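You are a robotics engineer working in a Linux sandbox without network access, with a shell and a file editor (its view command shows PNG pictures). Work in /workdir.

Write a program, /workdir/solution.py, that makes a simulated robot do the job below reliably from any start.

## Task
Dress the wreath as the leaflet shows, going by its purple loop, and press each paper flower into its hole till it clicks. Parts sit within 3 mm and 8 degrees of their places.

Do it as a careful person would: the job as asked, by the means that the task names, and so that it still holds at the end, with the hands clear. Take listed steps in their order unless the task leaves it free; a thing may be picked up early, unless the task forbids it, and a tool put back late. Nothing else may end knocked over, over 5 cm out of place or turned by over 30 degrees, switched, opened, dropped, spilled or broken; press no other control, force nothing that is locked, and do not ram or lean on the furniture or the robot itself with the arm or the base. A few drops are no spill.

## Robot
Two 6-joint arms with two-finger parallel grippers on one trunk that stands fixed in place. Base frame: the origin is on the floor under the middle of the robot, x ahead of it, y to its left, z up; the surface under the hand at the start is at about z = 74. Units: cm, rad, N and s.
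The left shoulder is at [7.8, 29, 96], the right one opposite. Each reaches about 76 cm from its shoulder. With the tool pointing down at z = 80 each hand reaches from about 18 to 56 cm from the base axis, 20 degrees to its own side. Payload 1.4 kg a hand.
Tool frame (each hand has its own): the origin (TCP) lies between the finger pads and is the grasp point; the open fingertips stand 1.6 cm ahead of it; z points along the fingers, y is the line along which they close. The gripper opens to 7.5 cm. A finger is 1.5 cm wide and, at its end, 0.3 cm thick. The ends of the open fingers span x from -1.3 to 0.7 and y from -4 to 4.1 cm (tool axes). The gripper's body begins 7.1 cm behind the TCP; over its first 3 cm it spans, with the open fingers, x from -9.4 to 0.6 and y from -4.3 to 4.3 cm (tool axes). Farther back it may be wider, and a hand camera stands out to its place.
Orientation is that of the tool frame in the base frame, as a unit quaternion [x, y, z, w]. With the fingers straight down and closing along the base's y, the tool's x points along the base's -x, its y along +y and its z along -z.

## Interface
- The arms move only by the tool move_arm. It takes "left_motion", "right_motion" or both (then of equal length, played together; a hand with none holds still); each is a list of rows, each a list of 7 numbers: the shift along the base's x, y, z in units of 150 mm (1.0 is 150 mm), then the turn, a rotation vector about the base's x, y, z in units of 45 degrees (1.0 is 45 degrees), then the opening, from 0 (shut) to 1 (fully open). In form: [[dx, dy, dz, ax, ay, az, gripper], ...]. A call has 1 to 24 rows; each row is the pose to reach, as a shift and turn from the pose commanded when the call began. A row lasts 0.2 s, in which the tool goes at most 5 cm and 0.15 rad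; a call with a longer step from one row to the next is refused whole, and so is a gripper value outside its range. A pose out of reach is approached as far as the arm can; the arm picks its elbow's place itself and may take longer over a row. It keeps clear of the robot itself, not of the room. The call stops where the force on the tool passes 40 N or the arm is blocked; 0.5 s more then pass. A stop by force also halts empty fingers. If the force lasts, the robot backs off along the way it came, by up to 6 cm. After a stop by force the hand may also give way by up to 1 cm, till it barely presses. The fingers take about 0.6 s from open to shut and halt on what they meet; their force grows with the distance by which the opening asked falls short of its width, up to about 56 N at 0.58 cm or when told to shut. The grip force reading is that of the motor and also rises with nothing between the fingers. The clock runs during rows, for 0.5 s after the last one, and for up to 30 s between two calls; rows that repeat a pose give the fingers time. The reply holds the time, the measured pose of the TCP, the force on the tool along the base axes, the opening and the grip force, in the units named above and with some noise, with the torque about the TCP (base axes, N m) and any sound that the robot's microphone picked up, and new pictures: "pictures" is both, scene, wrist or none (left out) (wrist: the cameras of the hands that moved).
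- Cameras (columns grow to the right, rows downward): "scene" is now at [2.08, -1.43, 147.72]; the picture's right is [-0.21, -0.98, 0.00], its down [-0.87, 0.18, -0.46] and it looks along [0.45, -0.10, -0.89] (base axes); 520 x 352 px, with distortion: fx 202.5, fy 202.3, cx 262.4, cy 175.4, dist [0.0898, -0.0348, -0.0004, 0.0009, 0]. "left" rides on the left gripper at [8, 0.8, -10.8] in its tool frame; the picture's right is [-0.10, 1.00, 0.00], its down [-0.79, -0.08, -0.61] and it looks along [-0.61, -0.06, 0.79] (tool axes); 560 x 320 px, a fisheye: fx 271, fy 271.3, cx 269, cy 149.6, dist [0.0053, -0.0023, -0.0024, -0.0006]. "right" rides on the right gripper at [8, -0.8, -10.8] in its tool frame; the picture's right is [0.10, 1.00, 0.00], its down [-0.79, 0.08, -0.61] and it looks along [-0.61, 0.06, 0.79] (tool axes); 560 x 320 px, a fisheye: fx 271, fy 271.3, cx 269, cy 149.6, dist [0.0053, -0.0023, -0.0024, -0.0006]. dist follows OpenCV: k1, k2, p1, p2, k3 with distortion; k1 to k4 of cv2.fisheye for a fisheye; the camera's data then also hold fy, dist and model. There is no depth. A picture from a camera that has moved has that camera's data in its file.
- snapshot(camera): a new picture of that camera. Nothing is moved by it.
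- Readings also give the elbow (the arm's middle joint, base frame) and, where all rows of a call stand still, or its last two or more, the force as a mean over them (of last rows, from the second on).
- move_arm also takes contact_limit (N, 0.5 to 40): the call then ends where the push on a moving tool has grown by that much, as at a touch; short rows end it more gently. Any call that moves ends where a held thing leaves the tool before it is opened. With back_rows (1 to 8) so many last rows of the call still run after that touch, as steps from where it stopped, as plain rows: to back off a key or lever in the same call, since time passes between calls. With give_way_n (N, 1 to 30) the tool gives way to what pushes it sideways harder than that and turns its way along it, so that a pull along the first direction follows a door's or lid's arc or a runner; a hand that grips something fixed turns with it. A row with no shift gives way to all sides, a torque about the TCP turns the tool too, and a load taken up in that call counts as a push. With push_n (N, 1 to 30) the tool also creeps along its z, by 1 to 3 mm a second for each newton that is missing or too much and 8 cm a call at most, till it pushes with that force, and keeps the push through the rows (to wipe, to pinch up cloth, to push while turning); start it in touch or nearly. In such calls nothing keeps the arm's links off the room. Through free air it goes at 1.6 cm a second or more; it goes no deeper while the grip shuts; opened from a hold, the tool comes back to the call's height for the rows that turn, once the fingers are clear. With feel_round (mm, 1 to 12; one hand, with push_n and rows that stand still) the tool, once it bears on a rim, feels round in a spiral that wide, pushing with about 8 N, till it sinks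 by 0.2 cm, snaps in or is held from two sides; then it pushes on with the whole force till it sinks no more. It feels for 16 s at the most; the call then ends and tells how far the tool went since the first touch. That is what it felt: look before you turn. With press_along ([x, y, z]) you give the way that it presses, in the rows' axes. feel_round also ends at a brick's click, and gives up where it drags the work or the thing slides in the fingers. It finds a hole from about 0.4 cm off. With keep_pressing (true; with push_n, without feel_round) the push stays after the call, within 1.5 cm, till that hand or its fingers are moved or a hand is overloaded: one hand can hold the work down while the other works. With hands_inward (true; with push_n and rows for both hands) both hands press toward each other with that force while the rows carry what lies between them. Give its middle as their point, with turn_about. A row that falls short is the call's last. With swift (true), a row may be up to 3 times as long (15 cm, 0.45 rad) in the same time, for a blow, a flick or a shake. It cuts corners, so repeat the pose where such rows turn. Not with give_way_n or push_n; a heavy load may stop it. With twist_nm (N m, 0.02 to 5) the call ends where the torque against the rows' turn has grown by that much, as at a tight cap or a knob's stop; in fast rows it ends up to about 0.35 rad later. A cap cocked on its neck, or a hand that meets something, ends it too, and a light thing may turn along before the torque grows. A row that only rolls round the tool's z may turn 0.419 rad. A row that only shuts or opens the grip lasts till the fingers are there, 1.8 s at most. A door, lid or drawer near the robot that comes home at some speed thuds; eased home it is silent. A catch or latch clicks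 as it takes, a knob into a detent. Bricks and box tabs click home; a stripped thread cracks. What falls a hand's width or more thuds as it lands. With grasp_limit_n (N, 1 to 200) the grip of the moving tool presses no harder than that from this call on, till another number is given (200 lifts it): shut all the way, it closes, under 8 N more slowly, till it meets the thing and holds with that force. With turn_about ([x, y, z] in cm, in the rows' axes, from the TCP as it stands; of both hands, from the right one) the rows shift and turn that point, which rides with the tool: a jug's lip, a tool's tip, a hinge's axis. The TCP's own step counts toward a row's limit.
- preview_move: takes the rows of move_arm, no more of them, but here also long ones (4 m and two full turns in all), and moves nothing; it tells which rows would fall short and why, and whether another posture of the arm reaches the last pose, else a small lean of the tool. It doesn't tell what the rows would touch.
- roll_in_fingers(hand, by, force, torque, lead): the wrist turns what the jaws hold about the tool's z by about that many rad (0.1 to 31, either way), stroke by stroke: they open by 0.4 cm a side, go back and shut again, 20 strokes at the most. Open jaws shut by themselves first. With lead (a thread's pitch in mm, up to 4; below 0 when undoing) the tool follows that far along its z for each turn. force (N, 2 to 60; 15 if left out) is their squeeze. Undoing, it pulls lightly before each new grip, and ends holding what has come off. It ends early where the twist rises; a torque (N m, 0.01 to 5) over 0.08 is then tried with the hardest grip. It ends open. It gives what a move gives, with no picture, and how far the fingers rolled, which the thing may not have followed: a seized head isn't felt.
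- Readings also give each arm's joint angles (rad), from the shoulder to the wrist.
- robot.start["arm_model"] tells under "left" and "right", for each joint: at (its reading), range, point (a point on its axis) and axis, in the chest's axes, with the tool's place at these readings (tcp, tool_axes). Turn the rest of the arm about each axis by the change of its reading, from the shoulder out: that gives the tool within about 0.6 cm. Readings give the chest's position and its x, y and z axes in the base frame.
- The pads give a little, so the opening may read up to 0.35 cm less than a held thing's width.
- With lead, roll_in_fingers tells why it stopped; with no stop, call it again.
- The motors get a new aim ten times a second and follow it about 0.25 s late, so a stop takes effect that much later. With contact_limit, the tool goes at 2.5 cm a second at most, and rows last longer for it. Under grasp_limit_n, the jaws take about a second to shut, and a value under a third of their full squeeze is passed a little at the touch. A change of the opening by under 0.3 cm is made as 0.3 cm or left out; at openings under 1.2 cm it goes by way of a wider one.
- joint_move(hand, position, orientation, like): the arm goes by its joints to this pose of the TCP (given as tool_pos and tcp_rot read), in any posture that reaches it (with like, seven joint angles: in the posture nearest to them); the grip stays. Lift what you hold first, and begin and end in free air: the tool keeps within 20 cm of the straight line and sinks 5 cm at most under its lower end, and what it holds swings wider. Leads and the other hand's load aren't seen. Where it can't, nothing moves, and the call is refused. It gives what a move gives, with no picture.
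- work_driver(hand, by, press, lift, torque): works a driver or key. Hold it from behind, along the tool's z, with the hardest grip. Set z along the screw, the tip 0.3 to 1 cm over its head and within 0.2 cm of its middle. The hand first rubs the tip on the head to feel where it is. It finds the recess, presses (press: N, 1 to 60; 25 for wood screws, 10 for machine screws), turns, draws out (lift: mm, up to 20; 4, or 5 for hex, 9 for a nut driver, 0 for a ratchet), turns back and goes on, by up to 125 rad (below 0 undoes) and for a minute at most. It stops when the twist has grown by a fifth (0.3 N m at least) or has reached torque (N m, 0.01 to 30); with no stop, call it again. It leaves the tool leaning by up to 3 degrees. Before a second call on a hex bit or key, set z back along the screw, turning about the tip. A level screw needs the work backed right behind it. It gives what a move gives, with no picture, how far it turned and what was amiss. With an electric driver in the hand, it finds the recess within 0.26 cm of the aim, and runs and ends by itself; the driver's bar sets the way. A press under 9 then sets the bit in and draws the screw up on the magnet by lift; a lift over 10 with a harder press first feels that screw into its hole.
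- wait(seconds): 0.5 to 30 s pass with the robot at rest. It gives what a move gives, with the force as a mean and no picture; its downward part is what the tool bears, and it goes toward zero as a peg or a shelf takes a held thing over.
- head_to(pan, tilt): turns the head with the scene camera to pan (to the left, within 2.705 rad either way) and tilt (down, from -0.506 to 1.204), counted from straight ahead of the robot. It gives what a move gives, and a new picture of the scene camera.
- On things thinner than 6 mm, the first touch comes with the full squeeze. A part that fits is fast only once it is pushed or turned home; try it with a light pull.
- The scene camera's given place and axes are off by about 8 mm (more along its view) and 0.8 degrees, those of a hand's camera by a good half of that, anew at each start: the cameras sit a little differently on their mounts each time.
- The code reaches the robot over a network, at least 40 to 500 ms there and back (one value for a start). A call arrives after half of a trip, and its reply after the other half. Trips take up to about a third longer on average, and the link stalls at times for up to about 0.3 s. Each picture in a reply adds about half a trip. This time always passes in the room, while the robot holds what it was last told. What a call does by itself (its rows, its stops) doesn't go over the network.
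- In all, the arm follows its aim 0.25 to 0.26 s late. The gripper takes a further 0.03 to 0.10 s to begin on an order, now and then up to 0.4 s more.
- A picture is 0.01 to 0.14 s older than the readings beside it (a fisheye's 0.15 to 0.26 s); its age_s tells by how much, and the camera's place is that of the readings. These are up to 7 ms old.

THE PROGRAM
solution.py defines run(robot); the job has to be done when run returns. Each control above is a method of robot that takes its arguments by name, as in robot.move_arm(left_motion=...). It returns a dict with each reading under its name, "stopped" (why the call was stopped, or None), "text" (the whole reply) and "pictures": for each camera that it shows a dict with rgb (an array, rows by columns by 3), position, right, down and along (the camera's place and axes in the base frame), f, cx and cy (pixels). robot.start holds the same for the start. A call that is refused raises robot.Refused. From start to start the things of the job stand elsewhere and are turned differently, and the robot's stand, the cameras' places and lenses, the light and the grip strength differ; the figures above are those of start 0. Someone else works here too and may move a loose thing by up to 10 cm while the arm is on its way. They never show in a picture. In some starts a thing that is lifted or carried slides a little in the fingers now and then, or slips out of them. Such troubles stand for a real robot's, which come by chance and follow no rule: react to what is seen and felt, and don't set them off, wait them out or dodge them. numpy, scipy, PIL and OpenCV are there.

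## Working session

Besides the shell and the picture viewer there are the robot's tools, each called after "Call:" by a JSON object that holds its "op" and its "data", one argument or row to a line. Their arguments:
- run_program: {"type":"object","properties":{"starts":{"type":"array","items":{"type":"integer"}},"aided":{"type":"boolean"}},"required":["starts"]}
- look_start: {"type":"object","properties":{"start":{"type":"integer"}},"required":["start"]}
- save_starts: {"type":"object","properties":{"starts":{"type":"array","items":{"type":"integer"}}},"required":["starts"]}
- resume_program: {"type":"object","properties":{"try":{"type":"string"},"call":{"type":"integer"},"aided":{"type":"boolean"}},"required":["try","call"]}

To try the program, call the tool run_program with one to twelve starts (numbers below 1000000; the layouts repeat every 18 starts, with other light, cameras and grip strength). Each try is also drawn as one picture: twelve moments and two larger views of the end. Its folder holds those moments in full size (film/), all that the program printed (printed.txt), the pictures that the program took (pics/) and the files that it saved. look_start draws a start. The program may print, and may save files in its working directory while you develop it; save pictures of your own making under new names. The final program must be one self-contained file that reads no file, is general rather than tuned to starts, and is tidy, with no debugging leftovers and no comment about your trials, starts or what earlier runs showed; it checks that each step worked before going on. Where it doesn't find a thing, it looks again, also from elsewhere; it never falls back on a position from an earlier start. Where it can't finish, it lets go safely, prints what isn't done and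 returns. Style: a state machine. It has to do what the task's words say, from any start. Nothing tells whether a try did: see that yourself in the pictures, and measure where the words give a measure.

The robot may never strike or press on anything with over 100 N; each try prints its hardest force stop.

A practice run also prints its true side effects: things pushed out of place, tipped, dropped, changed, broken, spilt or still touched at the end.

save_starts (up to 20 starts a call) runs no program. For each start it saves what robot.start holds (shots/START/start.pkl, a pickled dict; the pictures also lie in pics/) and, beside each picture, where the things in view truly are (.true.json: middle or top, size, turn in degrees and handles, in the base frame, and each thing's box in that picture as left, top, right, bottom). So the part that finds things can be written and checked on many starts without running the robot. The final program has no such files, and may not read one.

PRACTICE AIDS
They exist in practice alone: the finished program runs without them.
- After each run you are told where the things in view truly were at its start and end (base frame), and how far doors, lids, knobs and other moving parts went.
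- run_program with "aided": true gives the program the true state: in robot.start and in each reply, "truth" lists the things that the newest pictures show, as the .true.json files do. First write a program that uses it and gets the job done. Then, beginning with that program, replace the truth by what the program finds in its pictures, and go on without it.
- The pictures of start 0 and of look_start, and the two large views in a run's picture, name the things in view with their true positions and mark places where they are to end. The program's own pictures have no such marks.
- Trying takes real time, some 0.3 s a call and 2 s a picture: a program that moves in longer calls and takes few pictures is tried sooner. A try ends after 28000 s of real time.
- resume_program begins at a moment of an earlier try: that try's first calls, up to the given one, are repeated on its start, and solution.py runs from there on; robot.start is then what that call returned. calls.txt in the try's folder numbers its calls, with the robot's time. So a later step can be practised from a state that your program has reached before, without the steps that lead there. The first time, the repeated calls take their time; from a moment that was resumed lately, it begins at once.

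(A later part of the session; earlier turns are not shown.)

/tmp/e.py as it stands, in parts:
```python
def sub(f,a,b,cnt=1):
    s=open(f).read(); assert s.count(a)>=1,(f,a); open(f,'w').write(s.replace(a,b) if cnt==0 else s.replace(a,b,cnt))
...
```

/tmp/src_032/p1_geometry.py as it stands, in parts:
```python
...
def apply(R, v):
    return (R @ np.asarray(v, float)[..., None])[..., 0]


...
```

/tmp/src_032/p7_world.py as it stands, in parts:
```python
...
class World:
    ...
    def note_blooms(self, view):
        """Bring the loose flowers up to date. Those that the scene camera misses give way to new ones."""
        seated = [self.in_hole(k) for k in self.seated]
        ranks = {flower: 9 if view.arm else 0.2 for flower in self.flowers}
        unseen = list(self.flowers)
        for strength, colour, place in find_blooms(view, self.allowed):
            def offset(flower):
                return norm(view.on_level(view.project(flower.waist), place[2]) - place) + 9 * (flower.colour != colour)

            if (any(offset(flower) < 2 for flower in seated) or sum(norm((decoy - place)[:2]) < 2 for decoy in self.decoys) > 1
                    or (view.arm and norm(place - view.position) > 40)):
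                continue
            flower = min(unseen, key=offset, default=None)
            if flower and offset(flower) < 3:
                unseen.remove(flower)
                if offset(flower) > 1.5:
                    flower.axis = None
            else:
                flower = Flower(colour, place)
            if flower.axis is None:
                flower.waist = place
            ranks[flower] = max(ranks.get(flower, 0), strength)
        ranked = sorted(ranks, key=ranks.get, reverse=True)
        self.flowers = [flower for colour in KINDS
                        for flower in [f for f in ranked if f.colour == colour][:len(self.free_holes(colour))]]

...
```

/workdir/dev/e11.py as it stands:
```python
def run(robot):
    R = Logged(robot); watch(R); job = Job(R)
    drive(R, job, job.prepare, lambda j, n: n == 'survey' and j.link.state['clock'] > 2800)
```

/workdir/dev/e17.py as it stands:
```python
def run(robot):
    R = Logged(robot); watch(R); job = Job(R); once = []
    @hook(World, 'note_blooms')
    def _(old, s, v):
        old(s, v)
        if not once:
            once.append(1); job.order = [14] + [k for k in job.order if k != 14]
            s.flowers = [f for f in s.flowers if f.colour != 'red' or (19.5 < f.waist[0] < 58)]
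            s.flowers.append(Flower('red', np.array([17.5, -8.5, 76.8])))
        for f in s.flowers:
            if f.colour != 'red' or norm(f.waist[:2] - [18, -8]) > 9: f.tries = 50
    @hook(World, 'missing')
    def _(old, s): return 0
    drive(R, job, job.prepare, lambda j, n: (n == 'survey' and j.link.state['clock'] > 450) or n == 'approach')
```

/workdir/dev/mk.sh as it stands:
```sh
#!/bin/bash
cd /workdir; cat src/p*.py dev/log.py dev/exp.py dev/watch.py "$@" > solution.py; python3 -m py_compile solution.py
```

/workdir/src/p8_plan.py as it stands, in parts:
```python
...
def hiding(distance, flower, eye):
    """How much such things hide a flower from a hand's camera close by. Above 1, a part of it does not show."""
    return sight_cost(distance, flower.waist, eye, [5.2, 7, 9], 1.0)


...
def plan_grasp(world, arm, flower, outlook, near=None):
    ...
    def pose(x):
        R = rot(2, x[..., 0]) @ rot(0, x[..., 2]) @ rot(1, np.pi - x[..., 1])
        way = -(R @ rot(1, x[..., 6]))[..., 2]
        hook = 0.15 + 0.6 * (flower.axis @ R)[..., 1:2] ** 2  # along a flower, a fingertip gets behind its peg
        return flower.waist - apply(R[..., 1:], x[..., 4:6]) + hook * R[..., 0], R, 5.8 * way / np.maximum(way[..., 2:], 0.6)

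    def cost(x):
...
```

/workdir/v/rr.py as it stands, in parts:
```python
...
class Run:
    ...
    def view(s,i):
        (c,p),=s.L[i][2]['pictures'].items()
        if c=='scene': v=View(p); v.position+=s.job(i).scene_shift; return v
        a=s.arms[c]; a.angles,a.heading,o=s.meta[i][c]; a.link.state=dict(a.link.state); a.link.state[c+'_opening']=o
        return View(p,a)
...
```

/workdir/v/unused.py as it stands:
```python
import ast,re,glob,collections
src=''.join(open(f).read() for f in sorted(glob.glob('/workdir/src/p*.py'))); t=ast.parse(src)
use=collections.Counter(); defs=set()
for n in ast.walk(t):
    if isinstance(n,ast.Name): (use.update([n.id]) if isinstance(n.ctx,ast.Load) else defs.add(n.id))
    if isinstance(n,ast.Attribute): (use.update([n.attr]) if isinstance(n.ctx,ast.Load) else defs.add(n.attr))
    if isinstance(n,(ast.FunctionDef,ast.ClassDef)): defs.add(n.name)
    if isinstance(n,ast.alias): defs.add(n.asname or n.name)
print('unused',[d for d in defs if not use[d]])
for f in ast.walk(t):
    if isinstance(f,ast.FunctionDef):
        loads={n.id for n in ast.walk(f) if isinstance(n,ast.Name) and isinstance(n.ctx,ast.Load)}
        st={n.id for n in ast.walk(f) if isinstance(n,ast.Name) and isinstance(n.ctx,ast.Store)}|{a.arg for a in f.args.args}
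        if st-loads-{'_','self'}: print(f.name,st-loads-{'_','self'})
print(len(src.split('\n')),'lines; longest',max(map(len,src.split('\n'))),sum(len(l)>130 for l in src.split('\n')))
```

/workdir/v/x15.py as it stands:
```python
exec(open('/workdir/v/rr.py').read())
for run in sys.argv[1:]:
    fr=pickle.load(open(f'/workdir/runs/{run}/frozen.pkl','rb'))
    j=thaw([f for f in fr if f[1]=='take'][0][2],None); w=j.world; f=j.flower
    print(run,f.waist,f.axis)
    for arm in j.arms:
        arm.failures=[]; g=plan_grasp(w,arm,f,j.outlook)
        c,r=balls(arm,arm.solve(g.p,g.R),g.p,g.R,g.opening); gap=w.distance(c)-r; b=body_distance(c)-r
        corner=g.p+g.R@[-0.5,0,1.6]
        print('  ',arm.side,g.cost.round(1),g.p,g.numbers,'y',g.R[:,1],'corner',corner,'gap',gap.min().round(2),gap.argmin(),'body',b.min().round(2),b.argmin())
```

```bash
cd /workdir; python3 - <<'E'
exec(open('/tmp/e.py').read())
sub('/workdir/src/p8_plan.py','''        hook = 0.15 + 0.6 * (flower.axis @ R)[..., 1:2] ** 2  # along a flower, a fingertip gets behind its peg
        return flower.waist - apply(R[..., 1:], x[..., 4:6]) + hook * R[..., 0], R, 5.8 * way / np.maximum(way[..., 2:], 0.6)
''','''        # Along a flower, one finger is to meet the bloom first and the other to hook behind the peg.
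        hook = (flower.axis @ R)[..., 1:2] ** 4 * (0.75 * R[..., 0] - 1.7 * flower.axis * [1, 1, 0])
        return flower.waist - apply(R[..., 1:], x[..., 4:6]) + 0.15 * R[..., 0] + hook, R, 5.8 * way / np.maximum(way[..., 2:], 0.6)
''')
sub('/workdir/src/p7_world.py','''        ranks = {flower: 9 if view.arm else 0.2 for flower in self.flowers}
''','''        ranks = {flower: 9 if view.arm or hiding(body_distance, flower, view.position) > 1 else 0.2 for flower in self.flowers}
''')
sub('/workdir/src/p7_world.py','Those that the scene camera misses give way to new ones.','Those that the scene camera should show and misses give way to new ones.')
E
python3 v/x15.py 033_start283 033_start445 033_start157 033_start337; dev/mk.sh dev/e17.py
```

```text
033_start283 [17.6  -8.86 75.95] [0.1  0.89 0.45]
   left 15.9 [17.13 -9.88 76.75] [-0.02 -0.39  0.02  6.31  0.04  0.59 -0.03] y [0.02 1.   0.02] corner [16.99 -9.84 75.08] gap 0.26 42 body 1.05 7
   right 16.9 [17.17 -9.53 76.56] [-0.   -0.41 -0.06  6.57 -0.11  0.42  0.16] y [ 0.    1.   -0.06] corner [16.99 -9.63 74.89] gap 0.12 42 body 1.08 25
033_start445 [17.53 -9.08 75.95] [0.15 0.88 0.45]
   left 16.4 [ 17.02 -10.01  76.65] [ 0.01 -0.43  0.02  7.44 -0.    0.48  0.06] y [-0.01  1.    0.02] corner [16.8  -9.98 74.99] gap 0.35 42 body 1.03 7
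   right 18.5 [17.05 -9.74 76.64] [-0.07 -0.54  0.02  7.31 -0.28  0.41  0.3 ] y [0.07 1.   0.02] corner [16.66 -9.68 75.01] gap 0.09 42 body 1.15 25
033_start157 [17.54 -8.97 76.08] [0.11 0.88 0.45]
   left 15.8 [17.06 -9.81 76.79] [ 0.   -0.42  0.01  7.06 -0.1   0.5   0.06] y [-0.    1.    0.01] corner [16.87 -9.79 75.13] gap 0.3 42 body 0.98 7
   right 18.3 [ 17.11 -10.17  77.08] [-0.09 -0.54  0.13  5.85 -0.09  0.72  0.06] y [0.09 0.99 0.13] corner [16.75 -9.92 75.46] gap 0.0 42 body 1.11 25
033_start337 [17.42 -8.88 75.87] [0.11 0.88 0.45]
   left 16.7 [16.98 -9.22 76.54] [ 0.   -0.39 -0.04  7.12 -0.49  0.51 -0.03] y [-0.    1.   -0.04] corner [16.83 -9.28 74.87] gap 0.33 42 body 1.01 25
   right 18.6 [17.04 -9.2  76.58] [ 0.01 -0.42 -0.06  6.81 -0.44  0.56  0.07] y [-0.01  1.   -0.06] corner [16.85 -9.31 74.92] gap 0.16 42 body 1.0 25
```

Call:
{"op": "run_program", "data": {
  "starts": [283,535,445,337,373,571,589,607,625,643,661,679],
  "aided": true
}}

```text
start 283: the program ran to its end; ended at 256 s after 108 calls; force stops 0; side effects: none; picture: runs/035_start283/film.png
truly, at the start (base frame, cm): leafy wreath ring middle [39.7, 7.2, 75.2], turned -90.0 degrees; peony head middle [44.6, 45.0, 76.5], turned 179.0 degrees; rose head middle [43.5, -34.8, 75.2], turned -105.0 degrees; chrysanthemum head middle [20.1, -18.1, 76.2], turned 67.0 degrees; hydrangea head middle [44.8, 34.8, 77.4], turned -99.0 degrees; rose head middle [17.9, -9.5, 75.2], turned -91.0 degrees; rose head middle [53.2, 35.6, 75.2], turned -166.0 degrees; peony head middle [30.4, -33.0, 76.5], turned 76.0 degrees; chrysanthemum head middle [24.8, 18.9, 76.1], turned 121.0 degrees; rose head middle [35.1, 45.7, 75.2], turned 159.0 degrees; hydrangea head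 middle [48.1, -25.7, 77.4], turned -90.0 degrees; rose head middle [32.0, -14.7, 76.2], turned 132.0 degrees; chrysanthemum head middle [37.5, 35.9, 77.0], turned -99.0 degrees; peony head middle [55.0, -15.8, 76.5], turned 40.0 degrees; rose head middle [22.0, 44.7, 75.2], turned -75.0 degrees; chrysanthemum head middle [62.6, 42.0, 76.2], turned 126.0 degrees
truly, at the end (base frame, cm): leafy wreath ring middle [39.7, 7.2, 75.2], turned -90.0 degrees; peony head middle [44.6, 45.0, 76.5], turned 179.0 degrees; rose head middle [43.5, -34.8, 75.2], turned -105.0 degrees; chrysanthemum head middle [20.1, -18.1, 76.2], turned 67.0 degrees; hydrangea head middle [44.8, 34.8, 77.4], turned -99.0 degrees; rose head middle [31.0, 32.1, 77.4], turned 89.0 degrees; rose head middle [53.2, 35.6, 75.2], turned -166.0 degrees; peony head middle [30.4, -33.0, 76.5], turned 76.0 degrees; chrysanthemum head middle [24.8, 18.9, 76.1], turned 121.0 degrees; rose head middle [35.1, 45.7, 75.2], turned 159.0 degrees; hydrangea head middle [48.1, -25.7, 77.4], turned -90.0 degrees; rose head middle [32.0, -14.7, 76.2], turned 132.0 degrees; chrysanthemum head middle [37.5, 35.9, 77.0], turned -99.0 degrees; peony head middle [55.0, -15.8, 76.5], turned 40.0 degrees; rose head middle [22.0, 44.7, 75.2], turned -75.0 degrees; chrysanthemum head middle [62.6, 42.0, 76.2], turned 126.0 degrees
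Not done: holes [1, 2, 3, 4, 5, 6, 7, 8, 9, 10, 11, 12, 13, 14, 15], counted clockwise from the loop.

start 535: the program ran to its end; ended at 242 s after 108 calls; force stops 0; side effects: none; picture: runs/035_start535/film.png
truly, at the start (base frame, cm): leafy wreath ring middle [39.7, 7.2, 75.2], turned -90.0 degrees; peony head middle [44.6, 45.0, 76.5], turned 179.0 degrees; rose head middle [43.5, -34.8, 75.2], turned -105.0 degrees; chrysanthemum head middle [20.1, -18.1, 76.2], turned 67.0 degrees; hydrangea head middle [44.8, 34.8, 77.4], turned -99.0 degrees; rose head middle [17.9, -9.5, 75.2], turned -91.0 degrees; rose head middle [53.2, 35.6, 75.2], turned -166.0 degrees; peony head middle [30.4, -33.0, 76.5], turned 76.0 degrees; chrysanthemum head middle [24.8, 18.9, 76.1], turned 121.0 degrees; rose head middle [35.1, 45.7, 75.2], turned 159.0 degrees; hydrangea head middle [48.1, -25.7, 77.4], turned -90.0 degrees; rose head middle [32.0, -14.7, 76.2], turned 132.0 degrees; chrysanthemum head middle [37.5, 35.9, 77.0], turned -99.0 degrees; peony head middle [55.0, -15.8, 76.5], turned 40.0 degrees; rose head middle [22.0, 44.7, 75.2], turned -75.0 degrees; chrysanthemum head middle [62.6, 42.0, 76.2], turned 126.0 degrees
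truly, at the end (base frame, cm): leafy wreath ring middle [39.7, 7.2, 75.2], turned -90.0 degrees; peony head middle [44.6, 45.0, 76.5], turned 179.0 degrees; rose head middle [43.5, -34.8, 75.2], turned -105.0 degrees; chrysanthemum head middle [20.1, -18.1, 76.2], turned 67.0 degrees; hydrangea head middle [44.8, 34.8, 77.4], turned -99.0 degrees; rose head middle [36.5, 5.1, 75.2], turned -157.0 degrees; rose head middle [53.2, 35.6, 75.2], turned -166.0 degrees; peony head middle [30.4, -33.0, 76.5], turned 76.0 degrees; chrysanthemum head middle [24.8, 18.9, 76.1], turned 121.0 degrees; rose head middle [35.1, 45.7, 75.2], turned 159.0 degrees; hydrangea head middle [48.1, -25.7, 77.4], turned -90.0 degrees; rose head middle [32.0, -14.7, 76.2], turned 132.0 degrees; chrysanthemum head middle [37.5, 35.9, 77.0], turned -99.0 degrees; peony head middle [55.0, -15.8, 76.5], turned 40.0 degrees; rose head middle [22.0, 44.7, 75.2], turned -75.0 degrees; chrysanthemum head middle [62.6, 42.0, 76.2], turned 126.0 degrees
Not done: holes [1, 2, 3, 4, 5, 6, 7, 8, 9, 10, 11, 12, 13, 14, 15], counted clockwise from the loop.

start 445: the program ran to its end; ended at 299 s after 128 calls; force stops 0; side effects: none; picture: runs/035_start445/film.png
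truly, at the start (base frame, cm): leafy wreath ring middle [39.7, 7.2, 75.2], turned -90.0 degrees; peony head middle [44.6, 45.0, 76.5], turned 179.0 degrees; rose head middle [43.5, -34.8, 75.2], turned -105.0 degrees; chrysanthemum head middle [20.1, -18.1, 76.2], turned 67.0 degrees; hydrangea head middle [44.8, 34.8, 77.4], turned -99.0 degrees; rose head middle [17.9, -9.5, 75.2], turned -91.0 degrees; rose head middle [53.2, 35.6, 75.2], turned -166.0 degrees; peony head middle [30.4, -33.0, 76.5], turned 76.0 degrees; chrysanthemum head middle [24.8, 18.9, 76.1], turned 121.0 degrees; rose head middle [35.1, 45.7, 75.2], turned 159.0 degrees; hydrangea head middle [48.1, -25.7, 77.4], turned -90.0 degrees; rose head middle [32.0, -14.7, 76.2], turned 132.0 degrees; chrysanthemum head middle [37.5, 35.9, 77.0], turned -99.0 degrees; peony head middle [55.0, -15.8, 76.5], turned 40.0 degrees; rose head middle [22.0, 44.7, 75.2], turned -75.0 degrees; chrysanthemum head middle [62.6, 42.0, 76.2], turned 126.0 degrees
truly, at the end (base frame, cm): leafy wreath ring middle [39.7, 7.2, 75.2], turned -90.0 degrees; peony head middle [44.6, 45.0, 76.5], turned 179.0 degrees; rose head middle [43.5, -34.8, 75.2], turned -105.0 degrees; chrysanthemum head middle [20.1, -18.1, 76.2], turned 67.0 degrees; hydrangea head middle [44.8, 34.8, 77.4], turned -99.0 degrees; rose head middle [30.7, -22.9, 77.4], turned 150.0 degrees; rose head middle [53.2, 35.6, 75.2], turned -166.0 degrees; peony head middle [30.4, -33.0, 76.5], turned 76.0 degrees; chrysanthemum head middle [24.8, 18.9, 76.1], turned 121.0 degrees; rose head middle [35.1, 45.7, 75.2], turned 159.0 degrees; hydrangea head middle [48.1, -25.7, 77.4], turned -90.0 degrees; rose head middle [38.8, -11.4, 76.3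], turned -105.0 degrees; chrysanthemum head middle [37.5, 35.9, 77.0], turned -99.0 degrees; peony head middle [55.0, -15.8, 76.5], turned 40.0 degrees; rose head middle [22.0, 44.7, 75.2], turned -75.0 degrees; chrysanthemum head middle [62.6, 42.0, 76.2], turned 126.0 degrees
Not done: holes [1, 2, 3, 4, 5, 6, 7, 8, 9, 10, 11, 12, 13, 14, 15], counted clockwise from the loop.

start 337: the program ran to its end; ended at 246 s after 107 calls; force stops 0; side effects: none; picture: runs/035_start337/film.png
truly, at the start (base frame, cm): leafy wreath ring middle [39.7, 7.2, 75.2], turned -90.0 degrees; peony head middle [44.6, 45.0, 76.5], turned 179.0 degrees; rose head middle [43.5, -34.8, 75.2], turned -105.0 degrees; chrysanthemum head middle [20.1, -18.1, 76.2], turned 67.0 degrees; hydrangea head middle [44.8, 34.8, 77.4], turned -99.0 degrees; rose head middle [17.9, -9.5, 75.2], turned -91.0 degrees; rose head middle [53.2, 35.6, 75.2], turned -166.0 degrees; peony head middle [30.4, -33.0, 76.5], turned 76.0 degrees; chrysanthemum head middle [24.8, 18.9, 76.1], turned 121.0 degrees; rose head middle [35.1, 45.7, 75.2], turned 159.0 degrees; hydrangea head middle [48.1, -25.7, 77.4], turned -90.0 degrees; rose head middle [32.0, -14.7, 76.2], turned 132.0 degrees; chrysanthemum head middle [37.5, 35.9, 77.0], turned -99.0 degrees; peony head middle [55.0, -15.8, 76.5], turned 40.0 degrees; rose head middle [22.0, 44.7, 75.2], turned -75.0 degrees; chrysanthemum head middle [62.6, 42.0, 76.2], turned 126.0 degrees
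truly, at the end (base frame, cm): leafy wreath ring middle [39.7, 7.2, 75.2], turned -90.0 degrees; peony head middle [44.6, 45.0, 76.5], turned 179.0 degrees; rose head middle [43.5, -34.8, 75.2], turned -105.0 degrees; chrysanthemum head middle [20.1, -18.1, 76.2], turned 67.0 degrees; hydrangea head middle [44.8, 34.8, 77.4], turned -99.0 degrees; rose head middle [41.4, 6.3, 75.2], turned -56.0 degrees; rose head middle [53.2, 35.6, 75.2], turned -166.0 degrees; peony head middle [30.4, -33.0, 76.5], turned 76.0 degrees; chrysanthemum head middle [24.8, 18.9, 76.1], turned 121.0 degrees; rose head middle [35.1, 45.7, 75.2], turned 159.0 degrees; hydrangea head middle [48.1, -25.7, 77.4], turned -90.0 degrees; rose head middle [32.0, -14.7, 76.2], turned 132.0 degrees; chrysanthemum head middle [37.5, 35.9, 77.0], turned -99.0 degrees; peony head middle [55.0, -15.8, 76.5], turned 40.0 degrees; rose head middle [22.0, 44.7, 75.2], turned -75.0 degrees; chrysanthemum head middle [62.6, 42.0, 76.2], turned 126.0 degrees
Not done: holes [1, 2, 3, 4, 5, 6, 7, 8, 9, 10, 11, 12, 13, 14, 15], counted clockwise from the loop.

start 373: the program ran to its end; ended at 265 s after 117 calls; force stops 0; side effects: none; picture: runs/035_start373/film.png
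truly, at the start (base frame, cm): leafy wreath ring middle [39.7, 7.2, 75.2], turned -90.0 degrees; peony head middle [44.6, 45.0, 76.5], turned 179.0 degrees; rose head middle [43.5, -34.8, 75.2], turned -105.0 degrees; chrysanthemum head middle [20.1, -18.1, 76.2], turned 67.0 degrees; hydrangea head middle [44.8, 34.8, 77.4], turned -99.0 degrees; rose head middle [17.9, -9.5, 75.2], turned -91.0 degrees; rose head middle [53.2, 35.6, 75.2], turned -166.0 degrees; peony head middle [30.4, -33.0, 76.5], turned 76.0 degrees; chrysanthemum head middle [24.8, 18.9, 76.1], turned 121.0 degrees; rose head middle [35.1, 45.7, 75.2], turned 159.0 degrees; hydrangea head middle [48.1, -25.7, 77.4], turned -90.0 degrees; rose head middle [32.0, -14.7, 76.2], turned 132.0 degrees; chrysanthemum head middle [37.5, 35.9, 77.0], turned -99.0 degrees; peony head middle [55.0, -15.8, 76.5], turned 40.0 degrees; rose head middle [22.0, 44.7, 75.2], turned -75.0 degrees; chrysanthemum head middle [62.6, 42.0, 76.2], turned 126.0 degrees
truly, at the end (base frame, cm): leafy wreath ring middle [39.7, 7.2, 75.2], turned -90.0 degrees; peony head middle [44.6, 45.0, 76.5], turned 179.0 degrees; rose head middle [43.5, -34.8, 75.2], turned -105.0 degrees; chrysanthemum head middle [20.1, -18.1, 76.2], turned 67.0 degrees; hydrangea head middle [44.8, 34.8, 77.4], turned -99.0 degrees; rose head middle [50.5, -36.5, 75.2], turned 56.0 degrees; rose head middle [53.2, 35.6, 75.2], turned -166.0 degrees; peony head middle [30.4, -33.0, 76.5], turned 76.0 degrees; chrysanthemum head middle [24.8, 18.9, 76.1], turned 121.0 degrees; rose head middle [35.1, 45.7, 75.2], turned 159.0 degrees; hydrangea head middle [48.1, -25.7, 77.4], turned -90.0 degrees; rose head middle [32.0, -14.7, 76.2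], turned 132.0 degrees; chrysanthemum head middle [37.5, 35.9, 77.0], turned -99.0 degrees; peony head middle [55.0, -15.8, 76.5], turned 40.0 degrees; rose head middle [22.0, 44.7, 75.2], turned -75.0 degrees; chrysanthemum head middle [62.6, 42.0, 76.2], turned 126.0 degrees
Not done: holes [1, 2, 3, 4, 5, 6, 7, 8, 9, 10, 11, 12, 13, 14, 15], counted clockwise from the loop.

start 571: the program ran to its end; ended at 334 s after 133 calls; force stops 0; side effects: none; picture: runs/035_start571/film.png
truly, at the start (base frame, cm): leafy wreath ring middle [39.7, 7.2, 75.2], turned -90.0 degrees; peony head middle [44.6, 45.0, 76.5], turned 179.0 degrees; rose head middle [43.5, -34.8, 75.2], turned -105.0 degrees; chrysanthemum head middle [20.1, -18.1, 76.2], turned 67.0 degrees; hydrangea head middle [44.8, 34.8, 77.4], turned -99.0 degrees; rose head middle [17.9, -9.5, 75.2], turned -91.0 degrees; rose head middle [53.2, 35.6, 75.2], turned -166.0 degrees; peony head middle [30.4, -33.0, 76.5], turned 76.0 degrees; chrysanthemum head middle [24.8, 18.9, 76.1], turned 121.0 degrees; rose head middle [35.1, 45.7, 75.2], turned 159.0 degrees; hydrangea head middle [48.1, -25.7, 77.4], turned -90.0 degrees; rose head middle [32.0, -14.7, 76.2], turned 132.0 degrees; chrysanthemum head middle [37.5, 35.9, 77.0], turned -99.0 degrees; peony head middle [55.0, -15.8, 76.5], turned 40.0 degrees; rose head middle [22.0, 44.7, 75.2], turned -75.0 degrees; chrysanthemum head middle [62.6, 42.0, 76.2], turned 126.0 degrees
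truly, at the end (base frame, cm): leafy wreath ring middle [39.7, 7.2, 75.2], turned -90.0 degrees; peony head middle [44.6, 45.0, 76.5], turned 179.0 degrees; rose head middle [43.5, -34.8, 75.2], turned -105.0 degrees; chrysanthemum head middle [20.1, -18.1, 76.2], turned 67.0 degrees; hydrangea head middle [44.8, 34.8, 77.4], turned -99.0 degrees; rose head middle [29.5, 32.5, 77.4], turned -2.0 degrees; rose head middle [53.2, 35.6, 75.2], turned -166.0 degrees; peony head middle [30.4, -33.0, 76.5], turned 76.0 degrees; chrysanthemum head middle [24.8, 18.9, 76.1], turned 121.0 degrees; rose head middle [35.1, 45.7, 75.2], turned 159.0 degrees; hydrangea head middle [48.1, -25.7, 77.4], turned -90.0 degrees; rose head middle [32.0, -14.7, 76.2], turned 132.0 degrees; chrysanthemum head middle [37.5, 35.9, 77.0], turned -99.0 degrees; peony head middle [55.0, -15.8, 76.5], turned 40.0 degrees; rose head middle [22.0, 44.7, 75.2], turned -75.0 degrees; chrysanthemum head middle [62.6, 42.0, 76.2], turned 126.0 degrees
Not done: holes [1, 2, 3, 4, 5, 6, 7, 8, 9, 10, 11, 12, 13, 14, 15], counted clockwise from the loop.

start 589: the program ran to its end; ended at 257 s after 109 calls; force stops 0; side effects: none; picture: runs/035_start589/film.png
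truly, at the start (base frame, cm): leafy wreath ring middle [39.7, 7.2, 75.2], turned -90.0 degrees; peony head middle [44.6, 45.0, 76.5], turned 179.0 degrees; rose head middle [43.5, -34.8, 75.2], turned -105.0 degrees; chrysanthemum head middle [20.1, -18.1, 76.2], turned 67.0 degrees; hydrangea head middle [44.8, 34.8, 77.4], turned -99.0 degrees; rose head middle [17.9, -9.5, 75.2], turned -91.0 degrees; rose head middle [53.2, 35.6, 75.2], turned -166.0 degrees; peony head middle [30.4, -33.0, 76.5], turned 76.0 degrees; chrysanthemum head middle [24.8, 18.9, 76.1], turned 121.0 degrees; rose head middle [35.1, 45.7, 75.2], turned 159.0 degrees; hydrangea head middle [48.1, -25.7, 77.4], turned -90.0 degrees; rose head middle [32.0, -14.7, 76.2], turned 132.0 degrees; chrysanthemum head middle [37.5, 35.9, 77.0], turned -99.0 degrees; peony head middle [55.0, -15.8, 76.5], turned 40.0 degrees; rose head middle [22.0, 44.7, 75.2], turned -75.0 degrees; chrysanthemum head middle [62.6, 42.0, 76.2], turned 126.0 degrees
truly, at the end (base frame, cm): leafy wreath ring middle [39.7, 7.2, 75.2], turned -90.0 degrees; peony head middle [44.6, 45.0, 76.5], turned 179.0 degrees; rose head middle [43.5, -34.8, 75.2], turned -105.0 degrees; chrysanthemum head middle [20.1, -18.1, 76.2], turned 67.0 degrees; hydrangea head middle [44.8, 34.8, 77.4], turned -99.0 degrees; rose head middle [29.3, 46.6, 75.2], turned 20.0 degrees; rose head middle [53.2, 35.6, 75.2], turned -166.0 degrees; peony head middle [30.4, -33.0, 76.5], turned 76.0 degrees; chrysanthemum head middle [24.8, 18.9, 76.1], turned 121.0 degrees; rose head middle [35.1, 45.7, 75.2], turned 159.0 degrees; hydrangea head middle [48.1, -25.7, 77.4], turned -90.0 degrees; rose head middle [32.0, -14.7, 76.2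], turned 132.0 degrees; chrysanthemum head middle [37.5, 35.9, 77.0], turned -99.0 degrees; peony head middle [55.0, -15.8, 76.5], turned 40.0 degrees; rose head middle [22.0, 44.7, 75.2], turned -75.0 degrees; chrysanthemum head middle [62.6, 42.0, 76.2], turned 126.0 degrees
Not done: holes [1, 2, 3, 4, 5, 6, 7, 8, 9, 10, 11, 12, 13, 14, 15], counted clockwise from the loop.

start 607: the program ran to its end; ended at 278 s after 108 calls; force stops 0; side effects: none; picture: runs/035_start607/film.png
truly, at the start (base frame, cm): leafy wreath ring middle [39.7, 7.2, 75.2], turned -90.0 degrees; peony head middle [44.6, 45.0, 76.5], turned 179.0 degrees; rose head middle [43.5, -34.8, 75.2], turned -105.0 degrees; chrysanthemum head middle [20.1, -18.1, 76.2], turned 67.0 degrees; hydrangea head middle [44.8, 34.8, 77.4], turned -99.0 degrees; rose head middle [17.9, -9.5, 75.2], turned -91.0 degrees; rose head middle [53.2, 35.6, 75.2], turned -166.0 degrees; peony head middle [30.4, -33.0, 76.5], turned 76.0 degrees; chrysanthemum head middle [24.8, 18.9, 76.1], turned 121.0 degrees; rose head middle [35.1, 45.7, 75.2], turned 159.0 degrees; hydrangea head middle [48.1, -25.7, 77.4], turned -90.0 degrees; rose head middle [32.0, -14.7, 76.2], turned 132.0 degrees; chrysanthemum head middle [37.5, 35.9, 77.0], turned -99.0 degrees; peony head middle [55.0, -15.8, 76.5], turned 40.0 degrees; rose head middle [22.0, 44.7, 75.2], turned -75.0 degrees; chrysanthemum head middle [62.6, 42.0, 76.2], turned 126.0 degrees
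truly, at the end (base frame, cm): leafy wreath ring middle [39.7, 7.2, 75.2], turned -90.0 degrees; peony head middle [44.6, 45.0, 76.5], turned 179.0 degrees; rose head middle [43.5, -34.8, 75.2], turned -105.0 degrees; chrysanthemum head middle [20.1, -18.1, 76.2], turned 67.0 degrees; hydrangea head middle [44.8, 34.8, 77.4], turned -99.0 degrees; rose head middle [30.1, 31.6, 77.4], turned 91.0 degrees; rose head middle [53.2, 35.6, 75.2], turned -166.0 degrees; peony head middle [30.4, -33.0, 76.5], turned 76.0 degrees; chrysanthemum head middle [24.8, 18.9, 76.1], turned 121.0 degrees; rose head middle [35.1, 45.7, 75.2], turned 159.0 degrees; hydrangea head middle [48.1, -25.7, 77.4], turned -90.0 degrees; rose head middle [32.0, -14.7, 76.2], turned 132.0 degrees; chrysanthemum head middle [37.5, 35.9, 77.0], turned -99.0 degrees; peony head middle [55.0, -15.8, 76.5], turned 40.0 degrees; rose head middle [22.0, 44.7, 75.2], turned -75.0 degrees; chrysanthemum head middle [62.6, 42.0, 76.2], turned 126.0 degrees
Not done: holes [1, 2, 3, 4, 5, 6, 7, 8, 9, 10, 11, 12, 13, 14, 15], counted clockwise from the loop.

start 625: the program ran to its end; ended at 270 s after 111 calls; force stops 0; side effects: none; picture: runs/035_start625/film.png
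truly, at the start (base frame, cm): leafy wreath ring middle [39.7, 7.2, 75.2], turned -90.0 degrees; peony head middle [44.6, 45.0, 76.5], turned 179.0 degrees; rose head middle [43.5, -34.8, 75.2], turned -105.0 degrees; chrysanthemum head middle [20.1, -18.1, 76.2], turned 67.0 degrees; hydrangea head middle [44.8, 34.8, 77.4], turned -99.0 degrees; rose head middle [17.9, -9.5, 75.2], turned -91.0 degrees; rose head middle [53.2, 35.6, 75.2], turned -166.0 degrees; peony head middle [30.4, -33.0, 76.5], turned 76.0 degrees; chrysanthemum head middle [24.8, 18.9, 76.1], turned 121.0 degrees; rose head middle [35.1, 45.7, 75.2], turned 159.0 degrees; hydrangea head middle [48.1, -25.7, 77.4], turned -90.0 degrees; rose head middle [32.0, -14.7, 76.2], turned 132.0 degrees; chrysanthemum head middle [37.5, 35.9, 77.0], turned -99.0 degrees; peony head middle [55.0, -15.8, 76.5], turned 40.0 degrees; rose head middle [22.0, 44.7, 75.2], turned -75.0 degrees; chrysanthemum head middle [62.6, 42.0, 76.2], turned 126.0 degrees
truly, at the end (base frame, cm): leafy wreath ring middle [39.7, 7.2, 75.2], turned -90.0 degrees; peony head middle [44.6, 45.0, 76.5], turned 179.0 degrees; rose head middle [43.5, -34.8, 75.2], turned -105.0 degrees; chrysanthemum head middle [20.1, -18.1, 76.2], turned 67.0 degrees; hydrangea head middle [44.8, 34.8, 77.4], turned -99.0 degrees; rose head middle [30.7, 31.0, 77.4], turned -172.0 degrees; rose head middle [53.2, 35.6, 75.2], turned -166.0 degrees; peony head middle [30.4, -33.0, 76.5], turned 76.0 degrees; chrysanthemum head middle [24.8, 18.9, 76.1], turned 121.0 degrees; rose head middle [35.1, 45.7, 75.2], turned 159.0 degrees; hydrangea head middle [48.1, -25.7, 77.4], turned -90.0 degrees; rose head middle [32.0, -14.7, 76.2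], turned 132.0 degrees; chrysanthemum head middle [37.5, 35.9, 77.0], turned -99.0 degrees; peony head middle [55.0, -15.8, 76.5], turned 40.0 degrees; rose head middle [22.0, 44.7, 75.2], turned -75.0 degrees; chrysanthemum head middle [62.6, 42.0, 76.2], turned 126.0 degrees
Not done: holes [1, 2, 3, 4, 5, 6, 7, 8, 9, 10, 11, 12, 13, 14, 15], counted clockwise from the loop.

start 643: the program ran to its end; ended at 272 s after 120 calls; force stops 0; side effects: none; picture: runs/035_start643/film.png
truly, at the start (base frame, cm): leafy wreath ring middle [39.7, 7.2, 75.2], turned -90.0 degrees; peony head middle [44.6, 45.0, 76.5], turned 179.0 degrees; rose head middle [43.5, -34.8, 75.2], turned -105.0 degrees; chrysanthemum head middle [20.1, -18.1, 76.2], turned 67.0 degrees; hydrangea head middle [44.8, 34.8, 77.4], turned -99.0 degrees; rose head middle [17.9, -9.5, 75.2], turned -91.0 degrees; rose head middle [53.2, 35.6, 75.2], turned -166.0 degrees; peony head middle [30.4, -33.0, 76.5], turned 76.0 degrees; chrysanthemum head middle [24.8, 18.9, 76.1], turned 121.0 degrees; rose head middle [35.1, 45.7, 75.2], turned 159.0 degrees; hydrangea head middle [48.1, -25.7, 77.4], turned -90.0 degrees; rose head middle [32.0, -14.7, 76.2], turned 132.0 degrees; chrysanthemum head middle [37.5, 35.9, 77.0], turned -99.0 degrees; peony head middle [55.0, -15.8, 76.5], turned 40.0 degrees; rose head middle [22.0, 44.7, 75.2], turned -75.0 degrees; chrysanthemum head middle [62.6, 42.0, 76.2], turned 126.0 degrees
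truly, at the end (base frame, cm): leafy wreath ring middle [39.7, 7.2, 75.2], turned -90.0 degrees; peony head middle [44.6, 45.0, 76.5], turned 179.0 degrees; rose head middle [43.5, -34.8, 75.2], turned -105.0 degrees; chrysanthemum head middle [20.1, -18.1, 76.2], turned 67.0 degrees; hydrangea head middle [44.8, 34.8, 77.4], turned -99.0 degrees; rose head middle [36.6, 5.2, 75.2], turned -161.0 degrees; rose head middle [53.2, 35.6, 75.2], turned -166.0 degrees; peony head middle [30.4, -33.0, 76.5], turned 76.0 degrees; chrysanthemum head middle [24.8, 18.9, 76.1], turned 121.0 degrees; rose head middle [35.1, 45.7, 75.2], turned 159.0 degrees; hydrangea head middle [48.1, -25.7, 77.4], turned -90.0 degrees; rose head middle [32.0, -14.7, 76.2], turned 132.0 degrees; chrysanthemum head middle [37.5, 35.9, 77.0], turned -99.0 degrees; peony head middle [55.0, -15.8, 76.5], turned 40.0 degrees; rose head middle [22.0, 44.7, 75.2], turned -75.0 degrees; chrysanthemum head middle [62.6, 42.0, 76.2], turned 126.0 degrees
Not done: holes [1, 2, 3, 4, 5, 6, 7, 8, 9, 10, 11, 12, 13, 14, 15], counted clockwise from the loop.

start 661: the program ran to its end; ended at 256 s after 113 calls; force stops 0; side effects: none; picture: runs/035_start661/film.png
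truly, at the start (base frame, cm): leafy wreath ring middle [39.7, 7.2, 75.2], turned -90.0 degrees; peony head middle [44.6, 45.0, 76.5], turned 179.0 degrees; rose head middle [43.5, -34.8, 75.2], turned -105.0 degrees; chrysanthemum head middle [20.1, -18.1, 76.2], turned 67.0 degrees; hydrangea head middle [44.8, 34.8, 77.4], turned -99.0 degrees; rose head middle [17.9, -9.5, 75.2], turned -91.0 degrees; rose head middle [53.2, 35.6, 75.2], turned -166.0 degrees; peony head middle [30.4, -33.0, 76.5], turned 76.0 degrees; chrysanthemum head middle [24.8, 18.9, 76.1], turned 121.0 degrees; rose head middle [35.1, 45.7, 75.2], turned 159.0 degrees; hydrangea head middle [48.1, -25.7, 77.4], turned -90.0 degrees; rose head middle [32.0, -14.7, 76.2], turned 132.0 degrees; chrysanthemum head middle [37.5, 35.9, 77.0], turned -99.0 degrees; peony head middle [55.0, -15.8, 76.5], turned 40.0 degrees; rose head middle [22.0, 44.7, 75.2], turned -75.0 degrees; chrysanthemum head middle [62.6, 42.0, 76.2], turned 126.0 degrees
truly, at the end (base frame, cm): leafy wreath ring middle [39.7, 7.2, 75.2], turned -90.0 degrees; peony head middle [44.6, 45.0, 76.5], turned 179.0 degrees; rose head middle [43.5, -34.8, 75.2], turned -105.0 degrees; chrysanthemum head middle [20.1, -18.1, 76.2], turned 67.0 degrees; hydrangea head middle [44.8, 34.8, 77.4], turned -99.0 degrees; rose head middle [30.2, -21.3, 77.4], turned 115.0 degrees; rose head middle [53.2, 35.6, 75.2], turned -166.0 degrees; peony head middle [30.4, -33.0, 76.5], turned 76.0 degrees; chrysanthemum head middle [24.8, 18.9, 76.1], turned 121.0 degrees; rose head middle [35.1, 45.7, 75.2], turned 159.0 degrees; hydrangea head middle [48.1, -25.7, 77.4], turned -90.0 degrees; rose head middle [32.0, -14.7, 76.2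], turned 132.0 degrees; chrysanthemum head middle [37.5, 35.9, 77.0], turned -99.0 degrees; peony head middle [55.0, -15.8, 76.5], turned 40.0 degrees; rose head middle [22.0, 44.7, 75.2], turned -75.0 degrees; chrysanthemum head middle [62.6, 42.0, 76.2], turned 126.0 degrees
Not done: holes [1, 2, 3, 4, 5, 6, 7, 8, 9, 10, 11, 12, 13, 14, 15], counted clockwise from the loop.

start 679: the program ran to its end; ended at 240 s after 106 calls; force stops 0; side effects: none; picture: runs/035_start679/film.png
truly, at the start (base frame, cm): leafy wreath ring middle [39.7, 7.2, 75.2], turned -90.0 degrees; peony head middle [44.6, 45.0, 76.5], turned 179.0 degrees; rose head middle [43.5, -34.8, 75.2], turned -105.0 degrees; chrysanthemum head middle [20.1, -18.1, 76.2], turned 67.0 degrees; hydrangea head middle [44.8, 34.8, 77.4], turned -99.0 degrees; rose head middle [17.9, -9.5, 75.2], turned -91.0 degrees; rose head middle [53.2, 35.6, 75.2], turned -166.0 degrees; peony head middle [30.4, -33.0, 76.5], turned 76.0 degrees; chrysanthemum head middle [24.8, 18.9, 76.1], turned 121.0 degrees; rose head middle [35.1, 45.7, 75.2], turned 159.0 degrees; hydrangea head middle [48.1, -25.7, 77.4], turned -90.0 degrees; rose head middle [32.0, -14.7, 76.2], turned 132.0 degrees; chrysanthemum head middle [37.5, 35.9, 77.0], turned -99.0 degrees; peony head middle [55.0, -15.8, 76.5], turned 40.0 degrees; rose head middle [22.0, 44.7, 75.2], turned -75.0 degrees; chrysanthemum head middle [62.6, 42.0, 76.2], turned 126.0 degrees
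truly, at the end (base frame, cm): leafy wreath ring middle [39.7, 7.2, 75.2], turned -90.0 degrees; peony head middle [44.6, 45.0, 76.5], turned 179.0 degrees; rose head middle [43.5, -34.8, 75.2], turned -105.0 degrees; chrysanthemum head middle [20.1, -18.1, 76.2], turned 67.0 degrees; hydrangea head middle [44.8, 34.8, 77.4], turned -99.0 degrees; rose head middle [30.5, 32.3, 77.4], turned 83.0 degrees; rose head middle [53.2, 35.6, 75.2], turned -166.0 degrees; peony head middle [30.4, -33.0, 76.5], turned 76.0 degrees; chrysanthemum head middle [24.8, 18.9, 76.1], turned 121.0 degrees; rose head middle [35.1, 45.7, 75.2], turned 159.0 degrees; hydrangea head middle [48.1, -25.7, 77.4], turned -90.0 degrees; rose head middle [32.0, -14.7, 76.2], turned 132.0 degrees; chrysanthemum head middle [37.5, 35.9, 77.0], turned -99.0 degrees; peony head middle [55.0, -15.8, 76.5], turned 40.0 degrees; rose head middle [22.0, 44.7, 75.2], turned -75.0 degrees; chrysanthemum head middle [62.6, 42.0, 76.2], turned 126.0 degrees
Not done: holes [1, 2, 3, 4, 5, 6, 7, 8, 9, 10, 11, 12, 13, 14, 15], counted clockwise from the loop.
```

```bash
cd /workdir; rm -rf /tmp/src_035; cp -r src /tmp/src_035; python3 v/unused.py; awk 'length>140' src/p*.py; dev/mk.sh dev/e11.py
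```

```text
unused ['_', '__init__']
1954 lines; longest 140 7
```

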